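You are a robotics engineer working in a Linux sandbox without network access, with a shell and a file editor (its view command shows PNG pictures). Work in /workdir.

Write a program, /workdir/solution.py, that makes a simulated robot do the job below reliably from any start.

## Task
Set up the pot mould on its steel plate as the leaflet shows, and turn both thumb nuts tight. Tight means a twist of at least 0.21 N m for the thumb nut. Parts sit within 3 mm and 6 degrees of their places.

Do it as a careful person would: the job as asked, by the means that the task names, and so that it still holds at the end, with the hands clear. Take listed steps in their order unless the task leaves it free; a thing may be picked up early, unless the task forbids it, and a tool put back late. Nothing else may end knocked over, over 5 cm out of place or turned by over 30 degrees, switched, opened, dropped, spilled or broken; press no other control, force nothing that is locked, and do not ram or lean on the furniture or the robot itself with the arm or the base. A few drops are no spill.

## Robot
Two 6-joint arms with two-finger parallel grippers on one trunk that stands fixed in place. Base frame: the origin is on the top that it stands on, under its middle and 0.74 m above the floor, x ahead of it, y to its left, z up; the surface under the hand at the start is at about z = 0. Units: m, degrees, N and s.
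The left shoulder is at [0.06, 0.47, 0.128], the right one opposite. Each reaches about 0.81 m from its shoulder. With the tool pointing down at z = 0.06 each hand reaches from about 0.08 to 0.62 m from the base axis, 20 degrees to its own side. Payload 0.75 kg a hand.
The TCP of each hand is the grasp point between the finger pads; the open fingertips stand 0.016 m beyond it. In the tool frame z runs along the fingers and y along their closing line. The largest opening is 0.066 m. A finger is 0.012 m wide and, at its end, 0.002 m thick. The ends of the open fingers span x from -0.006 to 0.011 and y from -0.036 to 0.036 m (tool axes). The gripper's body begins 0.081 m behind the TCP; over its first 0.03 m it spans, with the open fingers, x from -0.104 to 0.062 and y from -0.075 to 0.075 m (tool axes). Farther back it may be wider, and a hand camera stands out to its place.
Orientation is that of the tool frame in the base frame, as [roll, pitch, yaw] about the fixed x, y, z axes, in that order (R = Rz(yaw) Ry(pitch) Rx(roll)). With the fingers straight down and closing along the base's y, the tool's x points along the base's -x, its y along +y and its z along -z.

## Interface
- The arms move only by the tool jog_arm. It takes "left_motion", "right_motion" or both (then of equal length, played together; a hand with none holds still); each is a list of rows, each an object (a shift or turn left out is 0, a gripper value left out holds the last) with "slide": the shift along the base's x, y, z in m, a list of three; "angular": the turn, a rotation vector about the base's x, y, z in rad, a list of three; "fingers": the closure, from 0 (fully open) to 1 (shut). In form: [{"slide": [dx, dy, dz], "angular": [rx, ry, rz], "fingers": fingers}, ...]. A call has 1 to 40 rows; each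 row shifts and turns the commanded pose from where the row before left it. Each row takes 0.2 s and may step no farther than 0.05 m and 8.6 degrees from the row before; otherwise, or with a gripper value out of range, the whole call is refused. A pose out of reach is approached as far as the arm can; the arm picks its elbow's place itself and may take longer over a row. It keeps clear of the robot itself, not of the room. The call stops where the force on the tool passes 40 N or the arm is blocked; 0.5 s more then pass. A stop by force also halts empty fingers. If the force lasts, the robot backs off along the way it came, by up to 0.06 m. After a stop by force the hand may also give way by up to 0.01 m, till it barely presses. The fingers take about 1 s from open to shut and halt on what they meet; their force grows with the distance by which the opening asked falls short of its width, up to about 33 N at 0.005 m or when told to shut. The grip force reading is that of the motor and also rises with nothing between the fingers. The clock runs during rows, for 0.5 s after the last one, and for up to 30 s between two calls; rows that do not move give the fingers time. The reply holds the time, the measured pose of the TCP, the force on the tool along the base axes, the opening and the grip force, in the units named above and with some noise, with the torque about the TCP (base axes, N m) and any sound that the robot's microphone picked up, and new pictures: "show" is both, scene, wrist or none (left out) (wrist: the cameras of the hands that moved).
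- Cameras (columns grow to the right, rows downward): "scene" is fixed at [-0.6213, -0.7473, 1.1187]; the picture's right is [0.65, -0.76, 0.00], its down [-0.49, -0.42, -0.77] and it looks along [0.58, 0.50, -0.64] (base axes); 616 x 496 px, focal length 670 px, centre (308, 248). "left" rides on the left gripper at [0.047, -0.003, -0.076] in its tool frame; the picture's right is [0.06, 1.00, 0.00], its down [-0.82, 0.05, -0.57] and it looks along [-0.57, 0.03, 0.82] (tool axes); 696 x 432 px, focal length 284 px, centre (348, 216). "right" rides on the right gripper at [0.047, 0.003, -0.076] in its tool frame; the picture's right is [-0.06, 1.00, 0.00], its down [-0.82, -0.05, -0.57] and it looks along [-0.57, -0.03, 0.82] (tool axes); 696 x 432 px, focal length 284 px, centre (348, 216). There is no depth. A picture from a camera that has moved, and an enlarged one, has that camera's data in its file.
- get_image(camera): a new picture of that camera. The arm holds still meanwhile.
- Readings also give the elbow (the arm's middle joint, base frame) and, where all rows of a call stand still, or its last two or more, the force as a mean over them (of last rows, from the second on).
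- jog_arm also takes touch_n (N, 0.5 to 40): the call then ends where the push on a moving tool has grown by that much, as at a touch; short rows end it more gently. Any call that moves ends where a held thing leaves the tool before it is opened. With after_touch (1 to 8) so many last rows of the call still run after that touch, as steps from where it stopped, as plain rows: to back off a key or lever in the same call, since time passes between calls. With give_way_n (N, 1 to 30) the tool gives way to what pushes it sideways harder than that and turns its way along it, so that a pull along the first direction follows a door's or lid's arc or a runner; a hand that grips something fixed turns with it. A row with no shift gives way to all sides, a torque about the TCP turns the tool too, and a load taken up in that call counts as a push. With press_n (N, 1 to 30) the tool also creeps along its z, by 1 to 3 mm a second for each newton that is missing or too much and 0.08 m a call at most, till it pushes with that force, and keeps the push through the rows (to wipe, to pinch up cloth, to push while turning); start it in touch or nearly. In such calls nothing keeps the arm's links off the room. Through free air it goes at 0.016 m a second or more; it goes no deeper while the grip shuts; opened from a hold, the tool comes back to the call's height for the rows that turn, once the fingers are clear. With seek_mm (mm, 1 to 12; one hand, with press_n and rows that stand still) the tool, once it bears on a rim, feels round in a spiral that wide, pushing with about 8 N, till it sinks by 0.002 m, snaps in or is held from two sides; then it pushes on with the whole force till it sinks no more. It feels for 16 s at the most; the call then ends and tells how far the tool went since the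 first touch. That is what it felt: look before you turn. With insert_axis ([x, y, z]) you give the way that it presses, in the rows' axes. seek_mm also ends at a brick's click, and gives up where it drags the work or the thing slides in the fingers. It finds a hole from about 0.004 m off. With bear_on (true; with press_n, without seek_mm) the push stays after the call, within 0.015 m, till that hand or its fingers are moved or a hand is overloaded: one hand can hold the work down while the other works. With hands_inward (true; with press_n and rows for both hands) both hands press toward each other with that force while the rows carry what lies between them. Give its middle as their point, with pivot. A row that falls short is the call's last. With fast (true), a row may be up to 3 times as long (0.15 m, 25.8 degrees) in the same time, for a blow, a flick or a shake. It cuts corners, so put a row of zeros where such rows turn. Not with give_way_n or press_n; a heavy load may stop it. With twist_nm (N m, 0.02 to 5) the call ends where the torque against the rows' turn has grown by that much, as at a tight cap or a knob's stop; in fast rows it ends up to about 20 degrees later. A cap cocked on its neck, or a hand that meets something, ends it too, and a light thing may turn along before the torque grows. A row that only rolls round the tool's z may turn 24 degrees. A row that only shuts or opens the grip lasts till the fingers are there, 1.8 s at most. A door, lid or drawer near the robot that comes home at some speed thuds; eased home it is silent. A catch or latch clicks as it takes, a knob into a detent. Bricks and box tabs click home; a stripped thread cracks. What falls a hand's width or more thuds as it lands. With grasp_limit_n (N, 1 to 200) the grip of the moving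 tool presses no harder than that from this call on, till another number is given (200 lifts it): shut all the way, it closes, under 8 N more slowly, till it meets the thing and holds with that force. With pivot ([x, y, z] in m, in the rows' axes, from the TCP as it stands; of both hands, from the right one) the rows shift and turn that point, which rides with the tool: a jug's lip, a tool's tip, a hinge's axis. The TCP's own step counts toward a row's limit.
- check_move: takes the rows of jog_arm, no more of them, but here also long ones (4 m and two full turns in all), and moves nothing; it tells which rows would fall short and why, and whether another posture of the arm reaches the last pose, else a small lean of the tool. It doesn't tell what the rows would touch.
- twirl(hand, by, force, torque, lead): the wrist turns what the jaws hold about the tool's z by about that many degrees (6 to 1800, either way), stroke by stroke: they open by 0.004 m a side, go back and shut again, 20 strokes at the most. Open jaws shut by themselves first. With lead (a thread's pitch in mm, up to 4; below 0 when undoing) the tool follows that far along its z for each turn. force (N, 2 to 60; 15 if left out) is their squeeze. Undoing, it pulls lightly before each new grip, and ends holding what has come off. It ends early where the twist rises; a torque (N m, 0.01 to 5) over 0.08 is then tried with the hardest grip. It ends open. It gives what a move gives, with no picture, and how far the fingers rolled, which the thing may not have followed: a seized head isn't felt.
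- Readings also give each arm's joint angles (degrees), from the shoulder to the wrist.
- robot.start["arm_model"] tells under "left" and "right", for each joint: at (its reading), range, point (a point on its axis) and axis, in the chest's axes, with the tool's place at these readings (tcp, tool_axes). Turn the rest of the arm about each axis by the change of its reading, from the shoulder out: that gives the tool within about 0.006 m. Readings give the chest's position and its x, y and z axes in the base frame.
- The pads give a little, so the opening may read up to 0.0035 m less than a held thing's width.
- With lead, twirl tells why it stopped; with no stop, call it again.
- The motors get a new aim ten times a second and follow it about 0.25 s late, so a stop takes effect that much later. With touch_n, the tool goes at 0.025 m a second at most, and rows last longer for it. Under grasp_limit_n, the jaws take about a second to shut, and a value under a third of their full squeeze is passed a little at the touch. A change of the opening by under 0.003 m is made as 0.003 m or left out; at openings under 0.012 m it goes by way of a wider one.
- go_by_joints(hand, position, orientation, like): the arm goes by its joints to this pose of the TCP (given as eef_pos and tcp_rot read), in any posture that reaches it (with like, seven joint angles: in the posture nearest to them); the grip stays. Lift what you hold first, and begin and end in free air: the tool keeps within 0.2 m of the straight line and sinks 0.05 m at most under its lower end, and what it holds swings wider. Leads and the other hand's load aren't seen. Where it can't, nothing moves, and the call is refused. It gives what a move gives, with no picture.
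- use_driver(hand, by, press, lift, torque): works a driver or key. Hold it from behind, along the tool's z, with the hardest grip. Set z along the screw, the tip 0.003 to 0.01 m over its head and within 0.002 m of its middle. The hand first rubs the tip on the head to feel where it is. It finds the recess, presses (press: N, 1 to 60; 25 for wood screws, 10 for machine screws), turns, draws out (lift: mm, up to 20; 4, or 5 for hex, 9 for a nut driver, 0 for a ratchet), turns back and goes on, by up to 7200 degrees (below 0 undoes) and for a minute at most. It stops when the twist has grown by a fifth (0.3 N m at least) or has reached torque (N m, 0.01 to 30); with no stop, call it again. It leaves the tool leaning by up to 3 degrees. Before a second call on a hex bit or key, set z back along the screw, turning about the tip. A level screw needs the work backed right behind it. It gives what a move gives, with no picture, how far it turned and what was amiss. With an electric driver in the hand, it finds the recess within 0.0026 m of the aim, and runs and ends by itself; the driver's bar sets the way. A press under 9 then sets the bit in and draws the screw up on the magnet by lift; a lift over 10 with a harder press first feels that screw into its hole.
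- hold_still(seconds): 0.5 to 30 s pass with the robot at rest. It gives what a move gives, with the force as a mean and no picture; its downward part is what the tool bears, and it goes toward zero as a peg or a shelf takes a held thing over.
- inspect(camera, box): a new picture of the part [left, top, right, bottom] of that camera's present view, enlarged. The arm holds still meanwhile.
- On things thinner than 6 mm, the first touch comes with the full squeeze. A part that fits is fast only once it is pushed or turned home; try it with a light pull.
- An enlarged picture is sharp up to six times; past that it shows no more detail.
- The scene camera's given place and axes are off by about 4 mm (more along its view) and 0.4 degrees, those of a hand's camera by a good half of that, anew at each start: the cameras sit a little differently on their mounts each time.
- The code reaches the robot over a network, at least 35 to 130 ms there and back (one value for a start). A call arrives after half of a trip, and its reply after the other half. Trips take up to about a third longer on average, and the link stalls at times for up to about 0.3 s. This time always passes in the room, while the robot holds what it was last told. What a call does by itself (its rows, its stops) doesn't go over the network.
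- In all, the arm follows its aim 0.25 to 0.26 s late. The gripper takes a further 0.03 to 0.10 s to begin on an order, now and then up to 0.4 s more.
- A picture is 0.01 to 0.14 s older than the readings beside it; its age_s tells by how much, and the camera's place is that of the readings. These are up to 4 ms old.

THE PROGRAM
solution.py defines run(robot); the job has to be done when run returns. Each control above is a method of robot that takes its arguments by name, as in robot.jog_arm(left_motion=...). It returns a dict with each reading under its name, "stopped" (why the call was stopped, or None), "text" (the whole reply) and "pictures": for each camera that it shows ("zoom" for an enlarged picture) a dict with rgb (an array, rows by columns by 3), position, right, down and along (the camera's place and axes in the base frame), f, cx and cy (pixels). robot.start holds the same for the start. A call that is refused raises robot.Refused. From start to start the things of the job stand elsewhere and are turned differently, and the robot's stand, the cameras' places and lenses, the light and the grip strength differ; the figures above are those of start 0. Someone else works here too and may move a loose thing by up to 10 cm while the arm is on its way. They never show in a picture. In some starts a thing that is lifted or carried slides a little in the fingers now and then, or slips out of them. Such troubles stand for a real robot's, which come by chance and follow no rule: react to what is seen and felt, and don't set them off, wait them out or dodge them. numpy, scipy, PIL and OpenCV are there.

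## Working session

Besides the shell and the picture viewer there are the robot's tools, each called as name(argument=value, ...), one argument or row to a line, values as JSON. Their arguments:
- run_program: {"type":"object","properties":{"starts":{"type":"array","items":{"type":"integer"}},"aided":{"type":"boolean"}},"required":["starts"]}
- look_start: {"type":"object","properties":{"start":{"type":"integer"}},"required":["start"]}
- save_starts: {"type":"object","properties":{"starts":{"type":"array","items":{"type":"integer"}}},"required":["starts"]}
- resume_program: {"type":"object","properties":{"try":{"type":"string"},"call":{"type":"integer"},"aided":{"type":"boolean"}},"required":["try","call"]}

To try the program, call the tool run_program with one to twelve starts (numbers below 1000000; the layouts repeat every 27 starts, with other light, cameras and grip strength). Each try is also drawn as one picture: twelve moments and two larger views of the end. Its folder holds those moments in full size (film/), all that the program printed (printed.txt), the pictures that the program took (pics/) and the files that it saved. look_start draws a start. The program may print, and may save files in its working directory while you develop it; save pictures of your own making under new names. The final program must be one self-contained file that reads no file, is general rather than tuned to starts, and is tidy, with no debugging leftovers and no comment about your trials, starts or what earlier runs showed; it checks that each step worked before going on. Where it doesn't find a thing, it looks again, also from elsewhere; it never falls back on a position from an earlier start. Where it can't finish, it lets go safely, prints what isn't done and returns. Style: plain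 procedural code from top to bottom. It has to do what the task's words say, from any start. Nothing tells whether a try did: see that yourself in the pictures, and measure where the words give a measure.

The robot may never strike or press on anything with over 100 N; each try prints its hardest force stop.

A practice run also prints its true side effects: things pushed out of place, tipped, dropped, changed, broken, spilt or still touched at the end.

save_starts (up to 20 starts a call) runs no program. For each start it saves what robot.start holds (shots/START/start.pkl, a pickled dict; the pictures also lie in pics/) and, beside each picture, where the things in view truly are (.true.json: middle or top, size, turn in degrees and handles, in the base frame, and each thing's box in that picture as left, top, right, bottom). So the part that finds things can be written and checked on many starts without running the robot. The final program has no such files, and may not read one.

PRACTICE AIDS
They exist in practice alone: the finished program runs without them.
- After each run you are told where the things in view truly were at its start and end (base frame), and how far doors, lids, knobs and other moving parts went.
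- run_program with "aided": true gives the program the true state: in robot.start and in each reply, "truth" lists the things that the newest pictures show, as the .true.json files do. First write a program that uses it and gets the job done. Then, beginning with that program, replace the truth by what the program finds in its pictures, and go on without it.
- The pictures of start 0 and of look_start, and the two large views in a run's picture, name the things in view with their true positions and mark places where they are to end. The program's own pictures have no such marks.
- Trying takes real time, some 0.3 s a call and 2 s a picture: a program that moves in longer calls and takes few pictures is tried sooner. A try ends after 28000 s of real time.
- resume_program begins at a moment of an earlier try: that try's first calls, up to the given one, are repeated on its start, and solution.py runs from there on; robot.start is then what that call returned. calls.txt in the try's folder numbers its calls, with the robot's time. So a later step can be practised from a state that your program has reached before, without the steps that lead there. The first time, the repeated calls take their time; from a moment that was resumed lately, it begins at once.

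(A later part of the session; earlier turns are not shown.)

View /workdir/v/a.png

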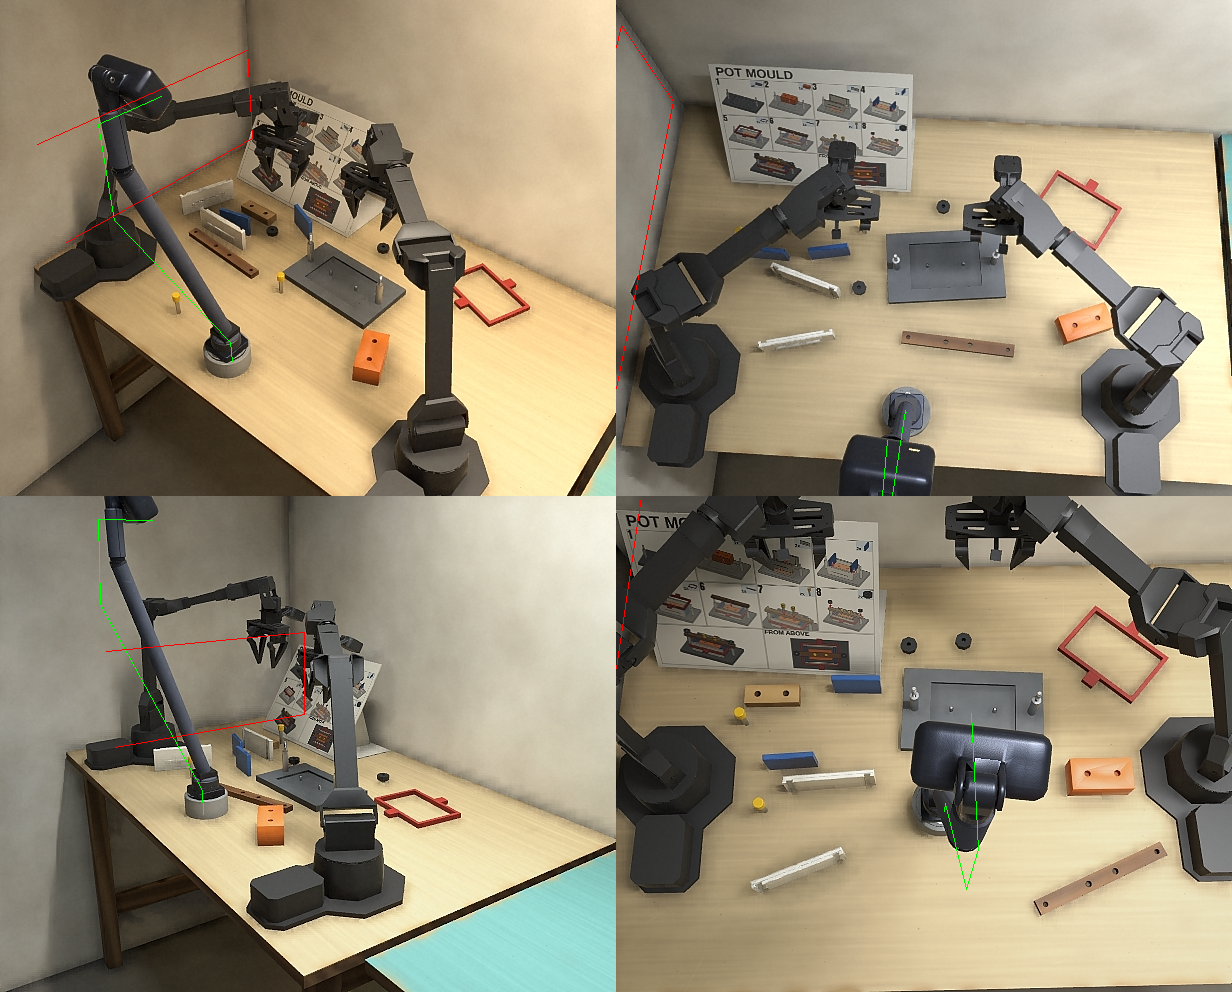

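```bash
cd /workdir; ls; ls src runs; wc -l src/*.py
```

```text
caldims.py
dims.pkl
dv.py
hands.pkl
mont.py
pics
poses.pkl
runs
shots
solution.py
src
start0
t1.py
t2.py
t3.py
t4.py
t5.py
t6.py
t7.py
v
runs:
003_start7
004_start11
004_start14
005_start11
006_start11
007_start10
007_start17
007_start23
007_start24
008_start10
008_start14
008_start24
009_start10

src:
dev0.py
e1.py
e2.py
e3.py
e4.py
fit.py
geom.py
head.py
kin.py
shapes.py
   34 src/dev0.py
   19 src/e1.py
   17 src/e2.py
   31 src/e3.py
   22 src/e4.py
  196 src/fit.py
  118 src/geom.py
    8 src/head.py
   41 src/kin.py
   51 src/shapes.py
  537 total
```

```bash
cd /workdir; cat src/head.py src/geom.py src/fit.py
```

```text
import cv2
import numpy as np
from scipy.optimize import least_squares
from scipy.spatial import ConvexHull
from scipy.spatial.transform import Rotation

MM = 0.001

# ---------------------------------------------------------------- poses

def pose(p=(0, 0, 0), R=None):
    T = np.eye(4)
    T[:3, 3] = p
    if R is not None:
        T[:3, :3] = R
    return T


def turn(vector):
    return Rotation.from_rotvec(vector).as_matrix()


def spin(axis, degrees):
    """The pose that turns about the x, y or z axis."""
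    return pose(R=turn(np.eye(3)["xyz".index(axis)] * np.radians(degrees)))


def flat(x, y, yaw, z=0.0):
    return pose((x, y, z)) @ spin("z", yaw)


def inv(T):
    return pose(-T[:3, :3].T @ T[:3, 3], T[:3, :3].T)


def carry(T, points):
    return np.asarray(points) @ T[:3, :3].T + T[:3, 3]


def gap(A, B):
    """Shift and rotation vector that lead from pose A to pose B."""
    return np.r_[B[:3, 3] - A[:3, 3], Rotation.from_matrix(B[:3, :3] @ A[:3, :3].T).as_rotvec()]


def nudged(T, d):
    return pose(T[:3, 3] + d[:3], turn(d[3:]) @ T[:3, :3])


def yaw_of(T):
    return np.degrees(np.arctan2(T[1, 0], T[0, 0]))


def lean_of(T):
    return np.degrees(np.arccos(np.clip(T[2, 2], -1, 1)))


def spread(mm, degrees):
    """Six standard deviations, from one or three values each for the shift and the turn."""
    return np.r_[np.ones(3) * mm * MM, np.radians(np.ones(3) * degrees)]


# ---------------------------------------------------------------- shapes (given in mm)

def solid(lower, upper, round_sided=False):
    """The convex solid between two polygons."""
    lower, upper = np.array(lower, float) * MM, np.array(upper, float) * MM
    corners = np.r_[lower, upper]
    planes = ConvexHull(corners).equations
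    planes = planes[np.unique(planes.round(6), axis=0, return_index=True)[1]]
    edges = [(a, b) for ring in (lower, upper) for a, b in zip(ring, np.roll(ring, 1, 0))]
    return {"corners": corners, "planes": planes, "edges": [] if round_sided else edges + list(zip(lower, upper))}


def block(x0, x1, y0, y1, z0, z1, inset=0.0):
    def ring(z, d):
        return [(x0 + d, y0 + d, z), (x1 - d, y0 + d, z), (x1 - d, y1 - d, z), (x0 + d, y1 - d, z)]
    return solid(ring(z0, 0), ring(z1, inset))


def chamfered(x0, x1, y0, y1, z0, z1, chamfer):
    return [block(x0, x1, y0, y1, z0, z1 - chamfer), block(x0, x1, y0, y1, z1 - chamfer, z1, chamfer)]


def circle(x, radius, z, count, phase=0.0):
    a = np.arange(count) * 2 * np.pi / count + phase
    return np.c_[x + radius * np.cos(a), radius * np.sin(a), np.full(count, float(z))]


def inside(shape, points, margin=0.0):
    depth = points @ shape["planes"][:, :3].T + shape["planes"][:, 3]
    return (np.maximum.reduceat(depth, shape["firsts"], 1) < margin).any(1)


def make_shape(solids, rods=(), rings=(), lines=(), pitch=1.5):
    """A shape: its solids, and points with tangents along its creases, rims and drawn lines.

    A rod is (x, radius, z0, z1), a ring (x, radius, z), both upright on the x axis."""
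    solids = list(solids) + [solid(circle(x, r, z0, 10), circle(x, r, z1, 10), True) for x, r, z0, z1 in rods]
    shape = {"planes": np.concatenate([s["planes"] for s in solids]),
             "firsts": np.cumsum([0] + [len(s["planes"]) for s in solids[:-1]]),
             "corners": np.concatenate([s["corners"] for s in solids]),
             "rods": np.array(rods, float).reshape(-1, 4) * MM}
    points, tangents = [np.zeros((0, 3))], [np.zeros((0, 3))]
    around = circle(0, 0.05 * MM, 0, 32, 0.05)
    segments = [(a, b, True) for s in solids for a, b in s["edges"]]
    for a, b, crease in segments + [(np.array(a) * MM, np.array(b) * MM, False) for a, b in lines]:
        length = np.linalg.norm(b - a)
        count = int(length / (pitch * MM) + 0.6)
        along = (b - a) / length
        p = a + np.outer((np.arange(count) + 0.5) / max(count, 1), b - a)
        if crease and count:
            across = np.linalg.svd(along[None])[2][1:]
            filled = inside(shape, (p[:, None] + around[:, :2] @ across).reshape(-1, 3)).reshape(count, -1).sum(1)
            p = p[(abs(filled - 16) > 1) & (filled < 31)]
        points.append(p)
        tangents.append(np.tile(along, (len(p), 1)))
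    for x, radius, z in rings:
        count = int(np.clip(radius * 5, 16, 48))
        points.append(circle(x, radius, z, count) * MM)
        tangents.append(circle(0, 1, 0, count, np.pi / 2))
    points, tangents = np.concatenate(points), np.concatenate(tangents)
    once = np.sort(np.unique(np.round(points / MM + 0.013, 1), axis=0, return_index=True)[1])
    shape["points"], shape["tangents"] = points[once], tangents[once]
    low, high = shape["corners"].min(0), shape["corners"].max(0)
    shape["middle"], shape["radius"] = (low + high) / 2, np.linalg.norm(high - low) / 2
    return shape
# ---------------------------------------------------------------- matching shapes to pictures
# A node is a pose that hangs on a parent node (or on the base frame), with or without a shape.
# A view is a picture with the node of its camera.

def node(T, shape=None, parent=None):
    return {"T": T, "shape": shape, "parent": parent}


def world(n):
    return n["T"] if n["parent"] is None else world(n["parent"]) @ n["T"]


def hangs_on(n, ancestor):
    return n is not None and (n is ancestor or hangs_on(n["parent"], ancestor))


def camera_pose(picture):
    axes = np.array([picture["right"], picture["down"], picture["along"]], float).T
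    return pose(picture["position"], Rotation.from_matrix(axes).as_matrix())


def make_view(picture, camera):
    rgb = np.asarray(picture["rgb"], np.float32)
    return {"rgb": rgb, "tone": cv2.GaussianBlur(np.log(rgb + 25), (0, 0), 0.7), "camera": camera,
            "f": picture["f"], "centre": np.array([picture["cx"], picture["cy"]]) - 0.5,
            "size": np.array(rgb.shape[1::-1])}


def project(view, points):
    """Pixels and depths of points of the base frame."""
    p = carry(inv(world(view["camera"])), points)
    return view["centre"] + view["f"] * p[..., :2] / np.maximum(p[..., 2:], 1e-3), p[..., 2]


def in_frame(view, pixels, border=2):
    return ((pixels >= border) & (pixels <= view["size"] - 1 - border)).all(-1)


def hidden(eye, points, bodies):
    """Which points the bodies hide from the eye."""
    covered = np.zeros(len(points), bool)
    rays = points - eye
    for body in bodies:
        shape, T = body["shape"], world(body)
        to_middle = carry(T, shape["middle"]) - eye
        t = np.clip(rays @ to_middle / (rays ** 2).sum(1), 0, 1)
        near = np.flatnonzero(~covered & (np.linalg.norm(t[:, None] * rays - to_middle, axis=1) < shape["radius"]))
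        if len(near):
            normals, offsets = shape["planes"][:, :3], shape["planes"][:, 3] + 0.06 * MM
            d0 = normals @ carry(inv(T), eye) + offsets
            d1 = carry(inv(T), points[near]) @ normals.T + offsets
            cross = d0 / np.where(d0 == d1, 1e-12, d0 - d1)
            enter = np.where(d0 > 0, np.where(d1 > 0, 2, cross), 0)
            leave = np.where((d0 <= 0) & (d1 > 0), cross, 1)
            covered[near] = (np.maximum.reduceat(enter, shape["firsts"], 1)
                             < np.minimum.reduceat(leave, shape["firsts"], 1)).any(1)
    return covered


def outline(view, body, bodies, spacing=4.0):
    """The body's edge points that the view shows, with their tangents, in the body's frame."""
    shape, T = body["shape"], world(body)
    eye = world(view["camera"])[:3, 3]
    points, tangents = [shape["points"]], [shape["tangents"]]
    for x, radius, z0, z1 in shape["rods"]:
        away = carry(inv(T), eye)[:2] - (x, 0)
        if np.hypot(*away) > 1.2 * radius:
            z = np.arange(z0 + 0.75 * MM, z1, 1.5 * MM)
            for side in (-1, 1):
                a = np.arctan2(away[1], away[0]) + side * np.arccos(radius / np.hypot(*away))
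                points.append(np.c_[0 * z + x + radius * np.cos(a), 0 * z + radius * np.sin(a), z])
                tangents.append(np.tile((0.0, 0.0, 1.0), (len(z), 1)))
    points, tangents = np.concatenate(points), np.concatenate(tangents)
    pixels, depth = project(view, carry(T, points))
    step = np.linalg.norm(project(view, carry(T, points + MM * tangents))[0] - pixels, axis=1)
    keep = np.flatnonzero(in_frame(view, pixels, 4) & (depth > 0.01) & (step > 0.2 * MM * view["f"] / depth))
    travelled = np.cumsum(np.minimum(1.5 * step[keep] / spacing, 1))
    keep = keep[np.diff(np.floor(travelled), prepend=0) > 0]
    keep = keep[~hidden(eye, carry(T, points[keep]), bodies)]
    return points[keep], tangents[keep]


def edge_normals(view, T, points, tangents):
    pixels = project(view, carry(T, points))[0]
    d = project(view, carry(T, points + 0.2 * MM * tangents))[0] - pixels
    return pixels, np.c_[-d[:, 1], d[:, 0]] / np.linalg.norm(d, axis=1, keepdims=True)


def sample(image, pixels):
    pixels = pixels.astype(np.float32)
    return cv2.remap(image, pixels[..., 0], pixels[..., 1], cv2.INTER_LINEAR, borderMode=cv2.BORDER_REPLICATE)


def edge_offsets(view, pixels, normals, reach):
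    """Offsets along the normals of the likeliest few edges, and how clear each is (0 to 1)."""
    steps = np.arange(-np.ceil(reach) - 4, np.ceil(reach) + 5)
    line = pixels[:, None] + steps[:, None] * normals[:, None]
    side = normals[:, None, ::-1] * (1, -1)
    profile = sum(sample(view["tone"], line + k * side) for k in (-1.5, 0, 1.5)) / 3
    slope = (profile[:, 2:] - profile[:, :-2]) / 2
    strength = np.linalg.norm(slope, axis=2)
    before, here, after = strength[:, 2:-4], strength[:, 3:-3], strength[:, 4:-2]
    sharp = here - np.minimum(strength[:, :-6], strength[:, 6:])
    offsets = steps[4:-4] + np.clip((after - before) / (2 * np.maximum(2 * here - before - after, 1e-6)), -0.5, 0.5)
    clear = np.where((here >= before) & (here > after), sharp ** 2 / (sharp ** 2 + 0.03 ** 2) * (sharp > 0.008), 0)
    best = np.argsort(-clear * np.exp(-0.5 * (offsets / reach) ** 2), 1)[:, :4]
    return np.take_along_axis(offsets, best, 1), np.take_along_axis(clear, best, 1)


def fit(views, targets, bodies, free, reaches):
    """Move the free nodes until the targets' edges lie on the edges in the views.

    free lists (node, its expected pose, six standard deviations); bodies may hide edges; reaches
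    are the shrinking search distances in mm. Gives the covariance of the free nodes and, for each
    target, the share of its shown edge points that were matched and their number."""
    prior = np.concatenate([sigma for _, _, sigma in free]) ** -2.0
    for reach in reaches:
        found = []
        for view in views:
            for k, target in enumerate(targets):
                points, tangents = outline(view, target, bodies)
                if len(points):
                    pixels, normals = edge_normals(view, world(target), points, tangents)
                    scale = view["f"] * MM / np.median(project(view, carry(world(target), points))[1])
                    width = max(reach * scale, 1.5)
                    offsets, clear = edge_offsets(view, pixels, normals, width)
                    found.append((view, k, points, normals, (pixels * normals).sum(1)[:, None] + offsets, clear, width, scale))
        for narrowing in (0.6, 0.45, 0.35):
            H = np.diag(prior)
            g = prior * np.concatenate([gap(n["T"], expected) for n, expected, _ in free])
            matched = np.zeros((len(targets), 2))
            for view, k, points, normals, places, clear, width, scale in found:
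                p = carry(world(targets[k]), points)
                pixels, depth = project(view, p)
                misses = places - (pixels * normals).sum(1)[:, None]
                likely = clear * np.exp(-0.5 * (misses / (narrowing * width)) ** 2)
                total = likely.sum(1)
                miss = (likely * misses).sum(1) / (total + 1e-9)
                weight = total / (total + 0.25) / (1.0 + (0.3 * scale) ** 2)
                pull = np.c_[normals * view["f"], -((pixels - view["centre"]) * normals).sum(1)] / depth[:, None]
                pull = pull @ world(view["camera"])[:3, :3].T
                J = np.zeros((len(p), len(prior)))
                for i, (n, _, _) in enumerate(free):
                    sign = hangs_on(targets[k], n) - hangs_on(view["camera"], n)
                    if sign:
                        axes = np.eye(3) if n["parent"] is None else world(n["parent"])[:3, :3]
                        J[:, 6 * i:6 * i + 6] = sign * np.c_[pull @ axes, np.cross(p - world(n)[:3, 3], pull) @ axes]
                H += J.T @ (J * weight[:, None])
                g += J.T @ (weight * miss)
                matched[k] += ((clear > 0.2) & (abs(misses) < max(1.0, 0.4 * scale))).any(1).sum(), len(p)
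            change = np.linalg.solve(H, g)
            for i, (n, _, _) in enumerate(free):
                n["T"] = nudged(n["T"], change[6 * i:6 * i + 6])
    return np.linalg.inv(H), matched[:, 0] / np.maximum(matched[:, 1], 1), matched[:, 1]


def edge_field(view, blur):
    """How strong an edge lies near each pixel, for eight directions of its normal."""
    if ("field", blur) not in view:
        tone = cv2.GaussianBlur(view["tone"], (0, 0), 0.6)
        gx, gy = cv2.Sobel(tone, -1, 1, 0, scale=1 / 8), cv2.Sobel(tone, -1, 0, 1, scale=1 / 8)
        xx, xy, yy = (gx * gx).sum(2), (gx * gy).sum(2), (gy * gy).sum(2)
        strength = np.sqrt(xx + yy)
        strength = np.maximum(strength - cv2.morphologyEx(strength, cv2.MORPH_OPEN, np.ones((5, 5), np.uint8)), 0)
        strength = strength ** 2 / (strength ** 2 + 0.03 ** 2)
        direction = np.arctan2(2 * xy, xx - yy) / 2
        disc = cv2.getStructuringElement(cv2.MORPH_ELLIPSE, (2 * int(blur) + 1,) * 2)
        layers = [strength * np.cos(direction - k * np.pi / 8) ** 16 for k in range(8)]
        view["field", blur] = np.array([cv2.GaussianBlur(cv2.dilate(a.astype(np.float32), disc), (0, 0), 0.5 + blur / 2)
                                        for a in layers])
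    return view["field", blur]


def edge_scores(view, body, bodies, poses, blur, most=300):
    """The summed edge support for the body at each of these poses near its own, and the number of points."""
    points, tangents = outline(view, body, bodies)
    if not len(points):
        return np.zeros(len(poses)), 0
    some = np.linspace(0, len(points) - 1, min(most, len(points))).astype(int)
    normals = edge_normals(view, world(body), points[some], tangents[some])[1]
    layer = np.round(np.arctan2(normals[:, 1], normals[:, 0]) * 8 / np.pi).astype(int) % 8
    moved = np.einsum("kij,nj->kni", poses[:, :3, :3], points[some]) + poses[:, None, :3, 3]
    pixels = project(view, moved)[0]
    u = np.clip(np.round(pixels), 0, view["size"] - 1).astype(int)
    support = edge_field(view, blur)[layer, u[..., 1], u[..., 0]] * in_frame(view, pixels)
    return support.mean(1) * len(points), len(points)


def pose_grid(T, pivot, *ranges):
    """Poses round T: every mix of these shifts (mm) and turns (degrees) about the pivot."""
    d = np.stack(np.meshgrid(*ranges, indexing="ij"), -1).reshape(-1, 6)
    R = turn(np.radians(d[:, 3:]))
    poses = np.tile(np.eye(4), (len(d), 1, 1))
    poses[:, :3, :3] = R @ T[:3, :3]
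    poses[:, :3, 3] = R @ (T[:3, 3] - pivot) + pivot + d[:, :3] * MM
    return poses
```

```bash
cd /workdir; cat src/shapes.py src/kin.py src/dev0.py src/e4.py dv.py
```

```text
# ---------------------------------------------------------------- the parts and the hands
# A part's origin is the middle of its foot; x runs along it. A long wall's grooves face +y.

def plate_shape():
    solids = [block(-130, 130, -80, 80, 0, 10), block(-130, -79, -80, 80, 10, 16), block(79, 130, -80, 80, 10, 16),
              block(-79, 79, 53, 80, 10, 16), block(-79, 79, -80, -53, 10, 16)]
    rods, rings = [], []
    for s in (-1, 1):
        rods += [(40 * s, 4, 10, 18), (108 * s, 8, 16, 72), (108 * s, 3.9, 72, 101)]
        rings += [(40 * s, 4, 10), (40 * s, 2, 22), (108 * s, 8, 16), (108 * s, 8, 72), (108 * s, 3, 102)]
    return make_shape(solids, rods, rings)


def long_wall_shape():
    solids = chamfered(-78, 78, -6, 2, 0, 62, 2.0) + [block(-50, 50, -10, -6, 23, 29)]
    for x0, x1 in ((-78, -71.5), (-60.6, 60.6), (71.5, 78)):
        solids += chamfered(x0, x1, 2, 6, 0, 62, 1.0)
    return make_shape(solids)


def collar_shape():
    return make_shape([block(-86.6, 86.6, 52.7, 60.6, 0, 12), block(-86.6, 86.6, -60.6, -52.7, 0, 12),
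                       block(78.7, 86.6, -52.7, 52.7, 0, 12), block(-86.6, -78.7, -52.7, 52.7, 0, 12),
                       block(-12, 12, 60.6, 84.6, 0, 12), block(-12, 12, -84.6, -60.6, 0, 12)])


def finger_shape(s):
    """One finger in the tool frame, with its face at y = 0 and its back toward s."""
    def ring(x0, x1, y0, y1, z):
        return [(x0, s * y0, z), (x1, s * y0, z), (x1, s * y1, z), (x0, s * y1, z)]
    solids = [solid(ring(-1.5, 9.5, -0.3, 2, 16), ring(-24, 23, 3, 24, -42), True),
              solid(ring(-24, 27, 2, 26, -42), ring(-30, 33, 2, 28, -56), True),
              solid(ring(-30, 33, 2, 28, -56), ring(-30, 27, 2, 28, -81), True)]
    lines = [((9, 0, 15.6), (-0.95, 0, 15.55)), ((-0.95, 0, 15.55), (-19.1, s * 5.06, -34)),
             ((9, s * 1.24, 15.6), (17.5, s * 16.2, -24))]
    return make_shape(solids, lines=lines)


SHAPES = {
    "plate": plate_shape(),
    "core": make_shape([block(-54, 54, -28, 28, 0, 46)], rings=[(-26, 5.7, 46), (26, 5.7, 46)]),
    "long wall": long_wall_shape(),
    "end wall": make_shape(chamfered(-43.6, 43.6, -5, 5, 0, 62, 1.5)),
    "collar": collar_shape(),
    "bar": make_shape([block(-122, 122, -13, 13, 0, 14)],
                      rings=[(-108, 4.5, 14), (108, 4.5, 14), (-26, 5.4, 14), (26, 5.4, 14)]),
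    "pin": make_shape([], rods=[(0, 5, 2, 45), (0, 8.9, 45, 59.5)], rings=[(0, 8.9, 45), (0, 8.8, 59.8)]),
    "nut": make_shape([solid(circle(0, 16, 6, 8), circle(0, 16, 18, 8))], rings=[(0, 4.2, 18)]),
    "holder": make_shape([block(-50, 50, -18, 18, 0, 22)], rings=[(-26, 6, 22), (26, 6, 22)]),
}
FINGERS = {-1: finger_shape(-1), 1: finger_shape(1)}
# ---------------------------------------------------------------- the arms' geometry
# Joints, the same for both arms (rad): waist, shoulder, elbow, forearm roll, wrist bend, tool roll.

SHOULDER = {"left": np.array([0.06, 0.47, 0.128]), "right": np.array([0.06, -0.47, 0.128])}
UPPER_ARM, ELBOW_OFFSET, FOREARM, WRIST_TO_TCP = 0.3, 0.06, 0.3, 0.1998


def joint_frames(side, q):
    """The frames after each joint, and last that of the tool."""
    links = [(SHOULDER[side], 2), ((0, 0, 0), 1), ((ELBOW_OFFSET, 0, UPPER_ARM), 1), ((0, 0, FOREARM), 2),
             ((0, 0, 0), 1), ((0, 0, 0), 2)]
    T, frames = np.eye(4), []
    for (shift, axis), angle in zip(links, q):
        c, s = np.cos(angle), np.sin(angle)
        T = T @ pose(shift, [[c, -s, 0], [s, c, 0], [0, 0, 1]] if axis == 2 else [[c, 0, s], [0, 1, 0], [-s, 0, c]])
        frames.append(T)
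    return frames + [T @ pose((0, 0, WRIST_TO_TCP))]


def tool_pose(side, q):
    return joint_frames(side, q)[-1]


def joints_for(side, T, near=None):
    """The joints that give this tool pose, elbow up and wrist bent down, or None out of reach."""
    x, y, z = T[:3, 3] - WRIST_TO_TCP * T[:3, 2] - SHOULDER[side]
    upper, crook = np.hypot(UPPER_ARM, ELBOW_OFFSET), np.arctan2(ELBOW_OFFSET, UPPER_ARM)
    cosine = (x * x + y * y + z * z - upper ** 2 - FOREARM ** 2) / (2 * upper * FOREARM)
    if abs(cosine) > 1:
        return None
    bend = np.arccos(cosine)
    rise = np.arctan2(np.hypot(x, y), z) - np.arctan2(FOREARM * np.sin(bend), upper + FOREARM * cosine)
    q = np.array([np.arctan2(y, x), rise - crook, bend + crook, 0, 0, 0])
    M = joint_frames(side, q[:3])[2][:3, :3].T @ T[:3, :3]
    q[3:] = np.arctan2(M[1, 2], M[0, 2]), np.arccos(np.clip(M[2, 2], -1, 1)), np.arctan2(M[2, 1], -M[2, 0])
    return q if near is None else near + (q - near + np.pi) % (2 * np.pi) - np.pi


def upright(p, yaw):
    """The tool pointing straight down at p, its camera side toward yaw."""
    return flat(p[0], p[1], yaw, p[2]) @ spin("x", 180)
import numpy as np, pickle, time, cv2
from scipy.spatial.transform import Rotation as Rot
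LOG=open('log.txt','w'); REC=[]
def P(*a): print(*a,file=LOG,flush=True)
def pose(p,R):
    T=np.eye(4); T[:3,:3]=R; T[:3,3]=p; return T
def read(r,h): return pose(r[h+'_eef_pos'],Rot.from_euler('xyz',r[h+'_tcp_rot'],degrees=True).as_matrix())
def down(p,yaw,tilt=0):
    "tool x points along yaw"
    c,s=np.cos(np.radians(yaw)),np.sin(np.radians(yaw))
    R=np.array([[c,s,0],[s,-c,0],[0,0,-1.]])
    return pose(p,R@Rot.from_euler('y',tilt,degrees=True).as_matrix())
S={}
def rec(tag,r):
    REC.append((tag,{k:(v if k!='pictures' else {c:{a:b for a,b in p.items() if a!='rgb'} for c,p in v.items()}) for k,v in r.items()},{h:S[h].copy() for h in ('left','right')}))
    if len(r.get('pictures',{})): S['n']+=1
    P(len(REC)-1,tag,'pic',S['n'] if len(r.get('pictures',{})) else '-',r.get('stopped'),'SHORT' if 'out of reach' in r['text'] else '')
def init(robot):
    S['robot']=robot; S['n']=-1
    for h in ('left','right'): S[h]=down(robot.start[h+'_eef_pos'],180)
    rec('start',robot.start)
def save(): pickle.dump(REC,open('rec.pkl','wb'))
def go(h,T,step=0.03,fingers=None,tag='go',**k):
    A=S[h]; d=T[:3,3]-A[:3,3]; w=Rot.from_matrix(T[:3,:3]@A[:3,:3].T).as_rotvec()
    n=int(max(1,np.ceil(np.linalg.norm(d)/step),np.ceil(np.linalg.norm(w)/np.radians(8))))
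    row={'slide':list(d/n),'angular':list(w/n)}
    if fingers is not None: row['fingers']=fingers
    r=S['robot'].jog_arm(**{h+'_motion':[row]*n+[{}]*2},**k)
    S[h]=T.copy(); rec(tag,r); return r
def pic(c,tag='pic'):
    r=S['robot'].get_image(camera=c); rec(tag,r); return r['pictures'][c]
def zoom(c,box,tag='zoom'):
    r=S['robot'].inspect(camera=c,box=[int(b) for b in box]); rec(tag,r); return r['pictures']['zoom']
def thing(name,i=0): return [t for t in S['robot'].start['truth'] if t['name']==name][i]
def run(robot):
    init(robot)
    for h in('left','right'): S[h]=read(robot.start,h)
    rng=np.random.default_rng(1)
    def jgo(h,q1,tag,still=0):
        q0=joints_for(h,S[h]); n=1
        while True:
            Ts=[tool_pose(h,q0+(q1-q0)*k/n) for k in range(n+1)]; d=np.array([gap(a,b) for a,b in zip(Ts,Ts[1:])])
            if np.linalg.norm(d[:,:3],axis=1).max()<0.035 and np.linalg.norm(d[:,3:],axis=1).max()<0.14: break
            n+=1
        r=robot.jog_arm(**{h+'_motion':[{'slide':list(x[:3]),'angular':list(x[3:])} for x in d]+[{}]*still}); S[h]=Ts[-1]; rec(tag,r)
    jgo('left',joints_for('left',upright([0.3,0.42,0.3],180)),'park')
    h='right'
    for k,p in enumerate(([0.34,0.0,0.17],[0.3,-0.25,0.15])):
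        q=joints_for(h,upright(p,180)); jgo(h,q,'go',3)
        for sg,n in ((1,12),(-1,24),(1,12)):
            for i in range(n):
                q=q+sg*np.radians([.1,.25,-.2,.1,.12,.1]); jgo(h,q,f'ramp{k}')
        for i in range(4): jgo(h,q,f'ramp{k}')
        for i in range(40):
            jgo(h,q+np.radians(rng.uniform(-1,1,6)*[.6,1.6,1.2,.6,.8,.6]),f'rand{k}',1)
    save()
"offline helpers"
import pickle, glob, json, os, sys
from PIL import Image
def use(*names):
    for n in names: exec(compile(open(f'/workdir/src/{n}.py').read(),f'src/{n}.py','exec'),globals())
def loadpic(f):
    p=json.load(open(f[:-4]+'.json')); p['rgb']=np.array(Image.open(f).convert('RGB')); return p
def draw(view,targets,bodies,scale=1,cols=((0,255,0),(255,0,255),(0,255,255),(255,255,0),(255,0,0))):
    im=cv2.resize(np.clip(view['rgb'],0,255).astype(np.uint8),None,fx=scale,fy=scale,interpolation=cv2.INTER_CUBIC)
    for k,t in enumerate(targets):
        pts,tan=outline(view,t,bodies)
        if not len(pts): continue
        u=project(view,carry(world(t),pts))[0]
        for a in np.round((u+0.5)*scale-0.5).astype(int): cv2.circle(im,tuple(int(x) for x in a),1 if scale>1 else 0,cols[k%len(cols)],-1)
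    return im
def montage(ims,n,out='/workdir/v/a.png'):
    h=max(i.shape[0] for i in ims); w=max(i.shape[1] for i in ims)
    W=np.zeros((h*((len(ims)+n-1)//n),w*n,3),np.uint8)
    for i,im in enumerate(ims): W[h*(i//n):h*(i//n)+im.shape[0],w*(i%n):w*(i%n)+im.shape[1]]=im
    Image.fromarray(W).save(out)
def unproj(view,u,z):
    T=world(view['camera']); d=T[:3,:3]@np.r_[(np.array(u)-view['centre'])/view['f'],1]
    return T[:3,3]+d*(z-T[2,3])/d[2]
def fmt(d): return ' '.join(f'{x:6.2f}' for x in np.r_[d[:3]*1e3,np.degrees(d[3:])])
use('head','geom','fit')
def loadrun(d):
    "records with their pictures attached"
    R=pickle.load(open(d+'/rec.pkl','rb')); fs=sorted(glob.glob(d+'/pics/*.png')); nums=sorted({os.path.basename(f)[:3] for f in fs}); k=0
    for tag,r,c in R:
        if r.get('pictures'):
            for cam,p in r['pictures'].items(): p['file']=f'{d}/pics/{nums[k]}_{cam}.png'; p['rgb']=np.array(Image.open(p['file']).convert('RGB'))
            k+=1
    return R
```

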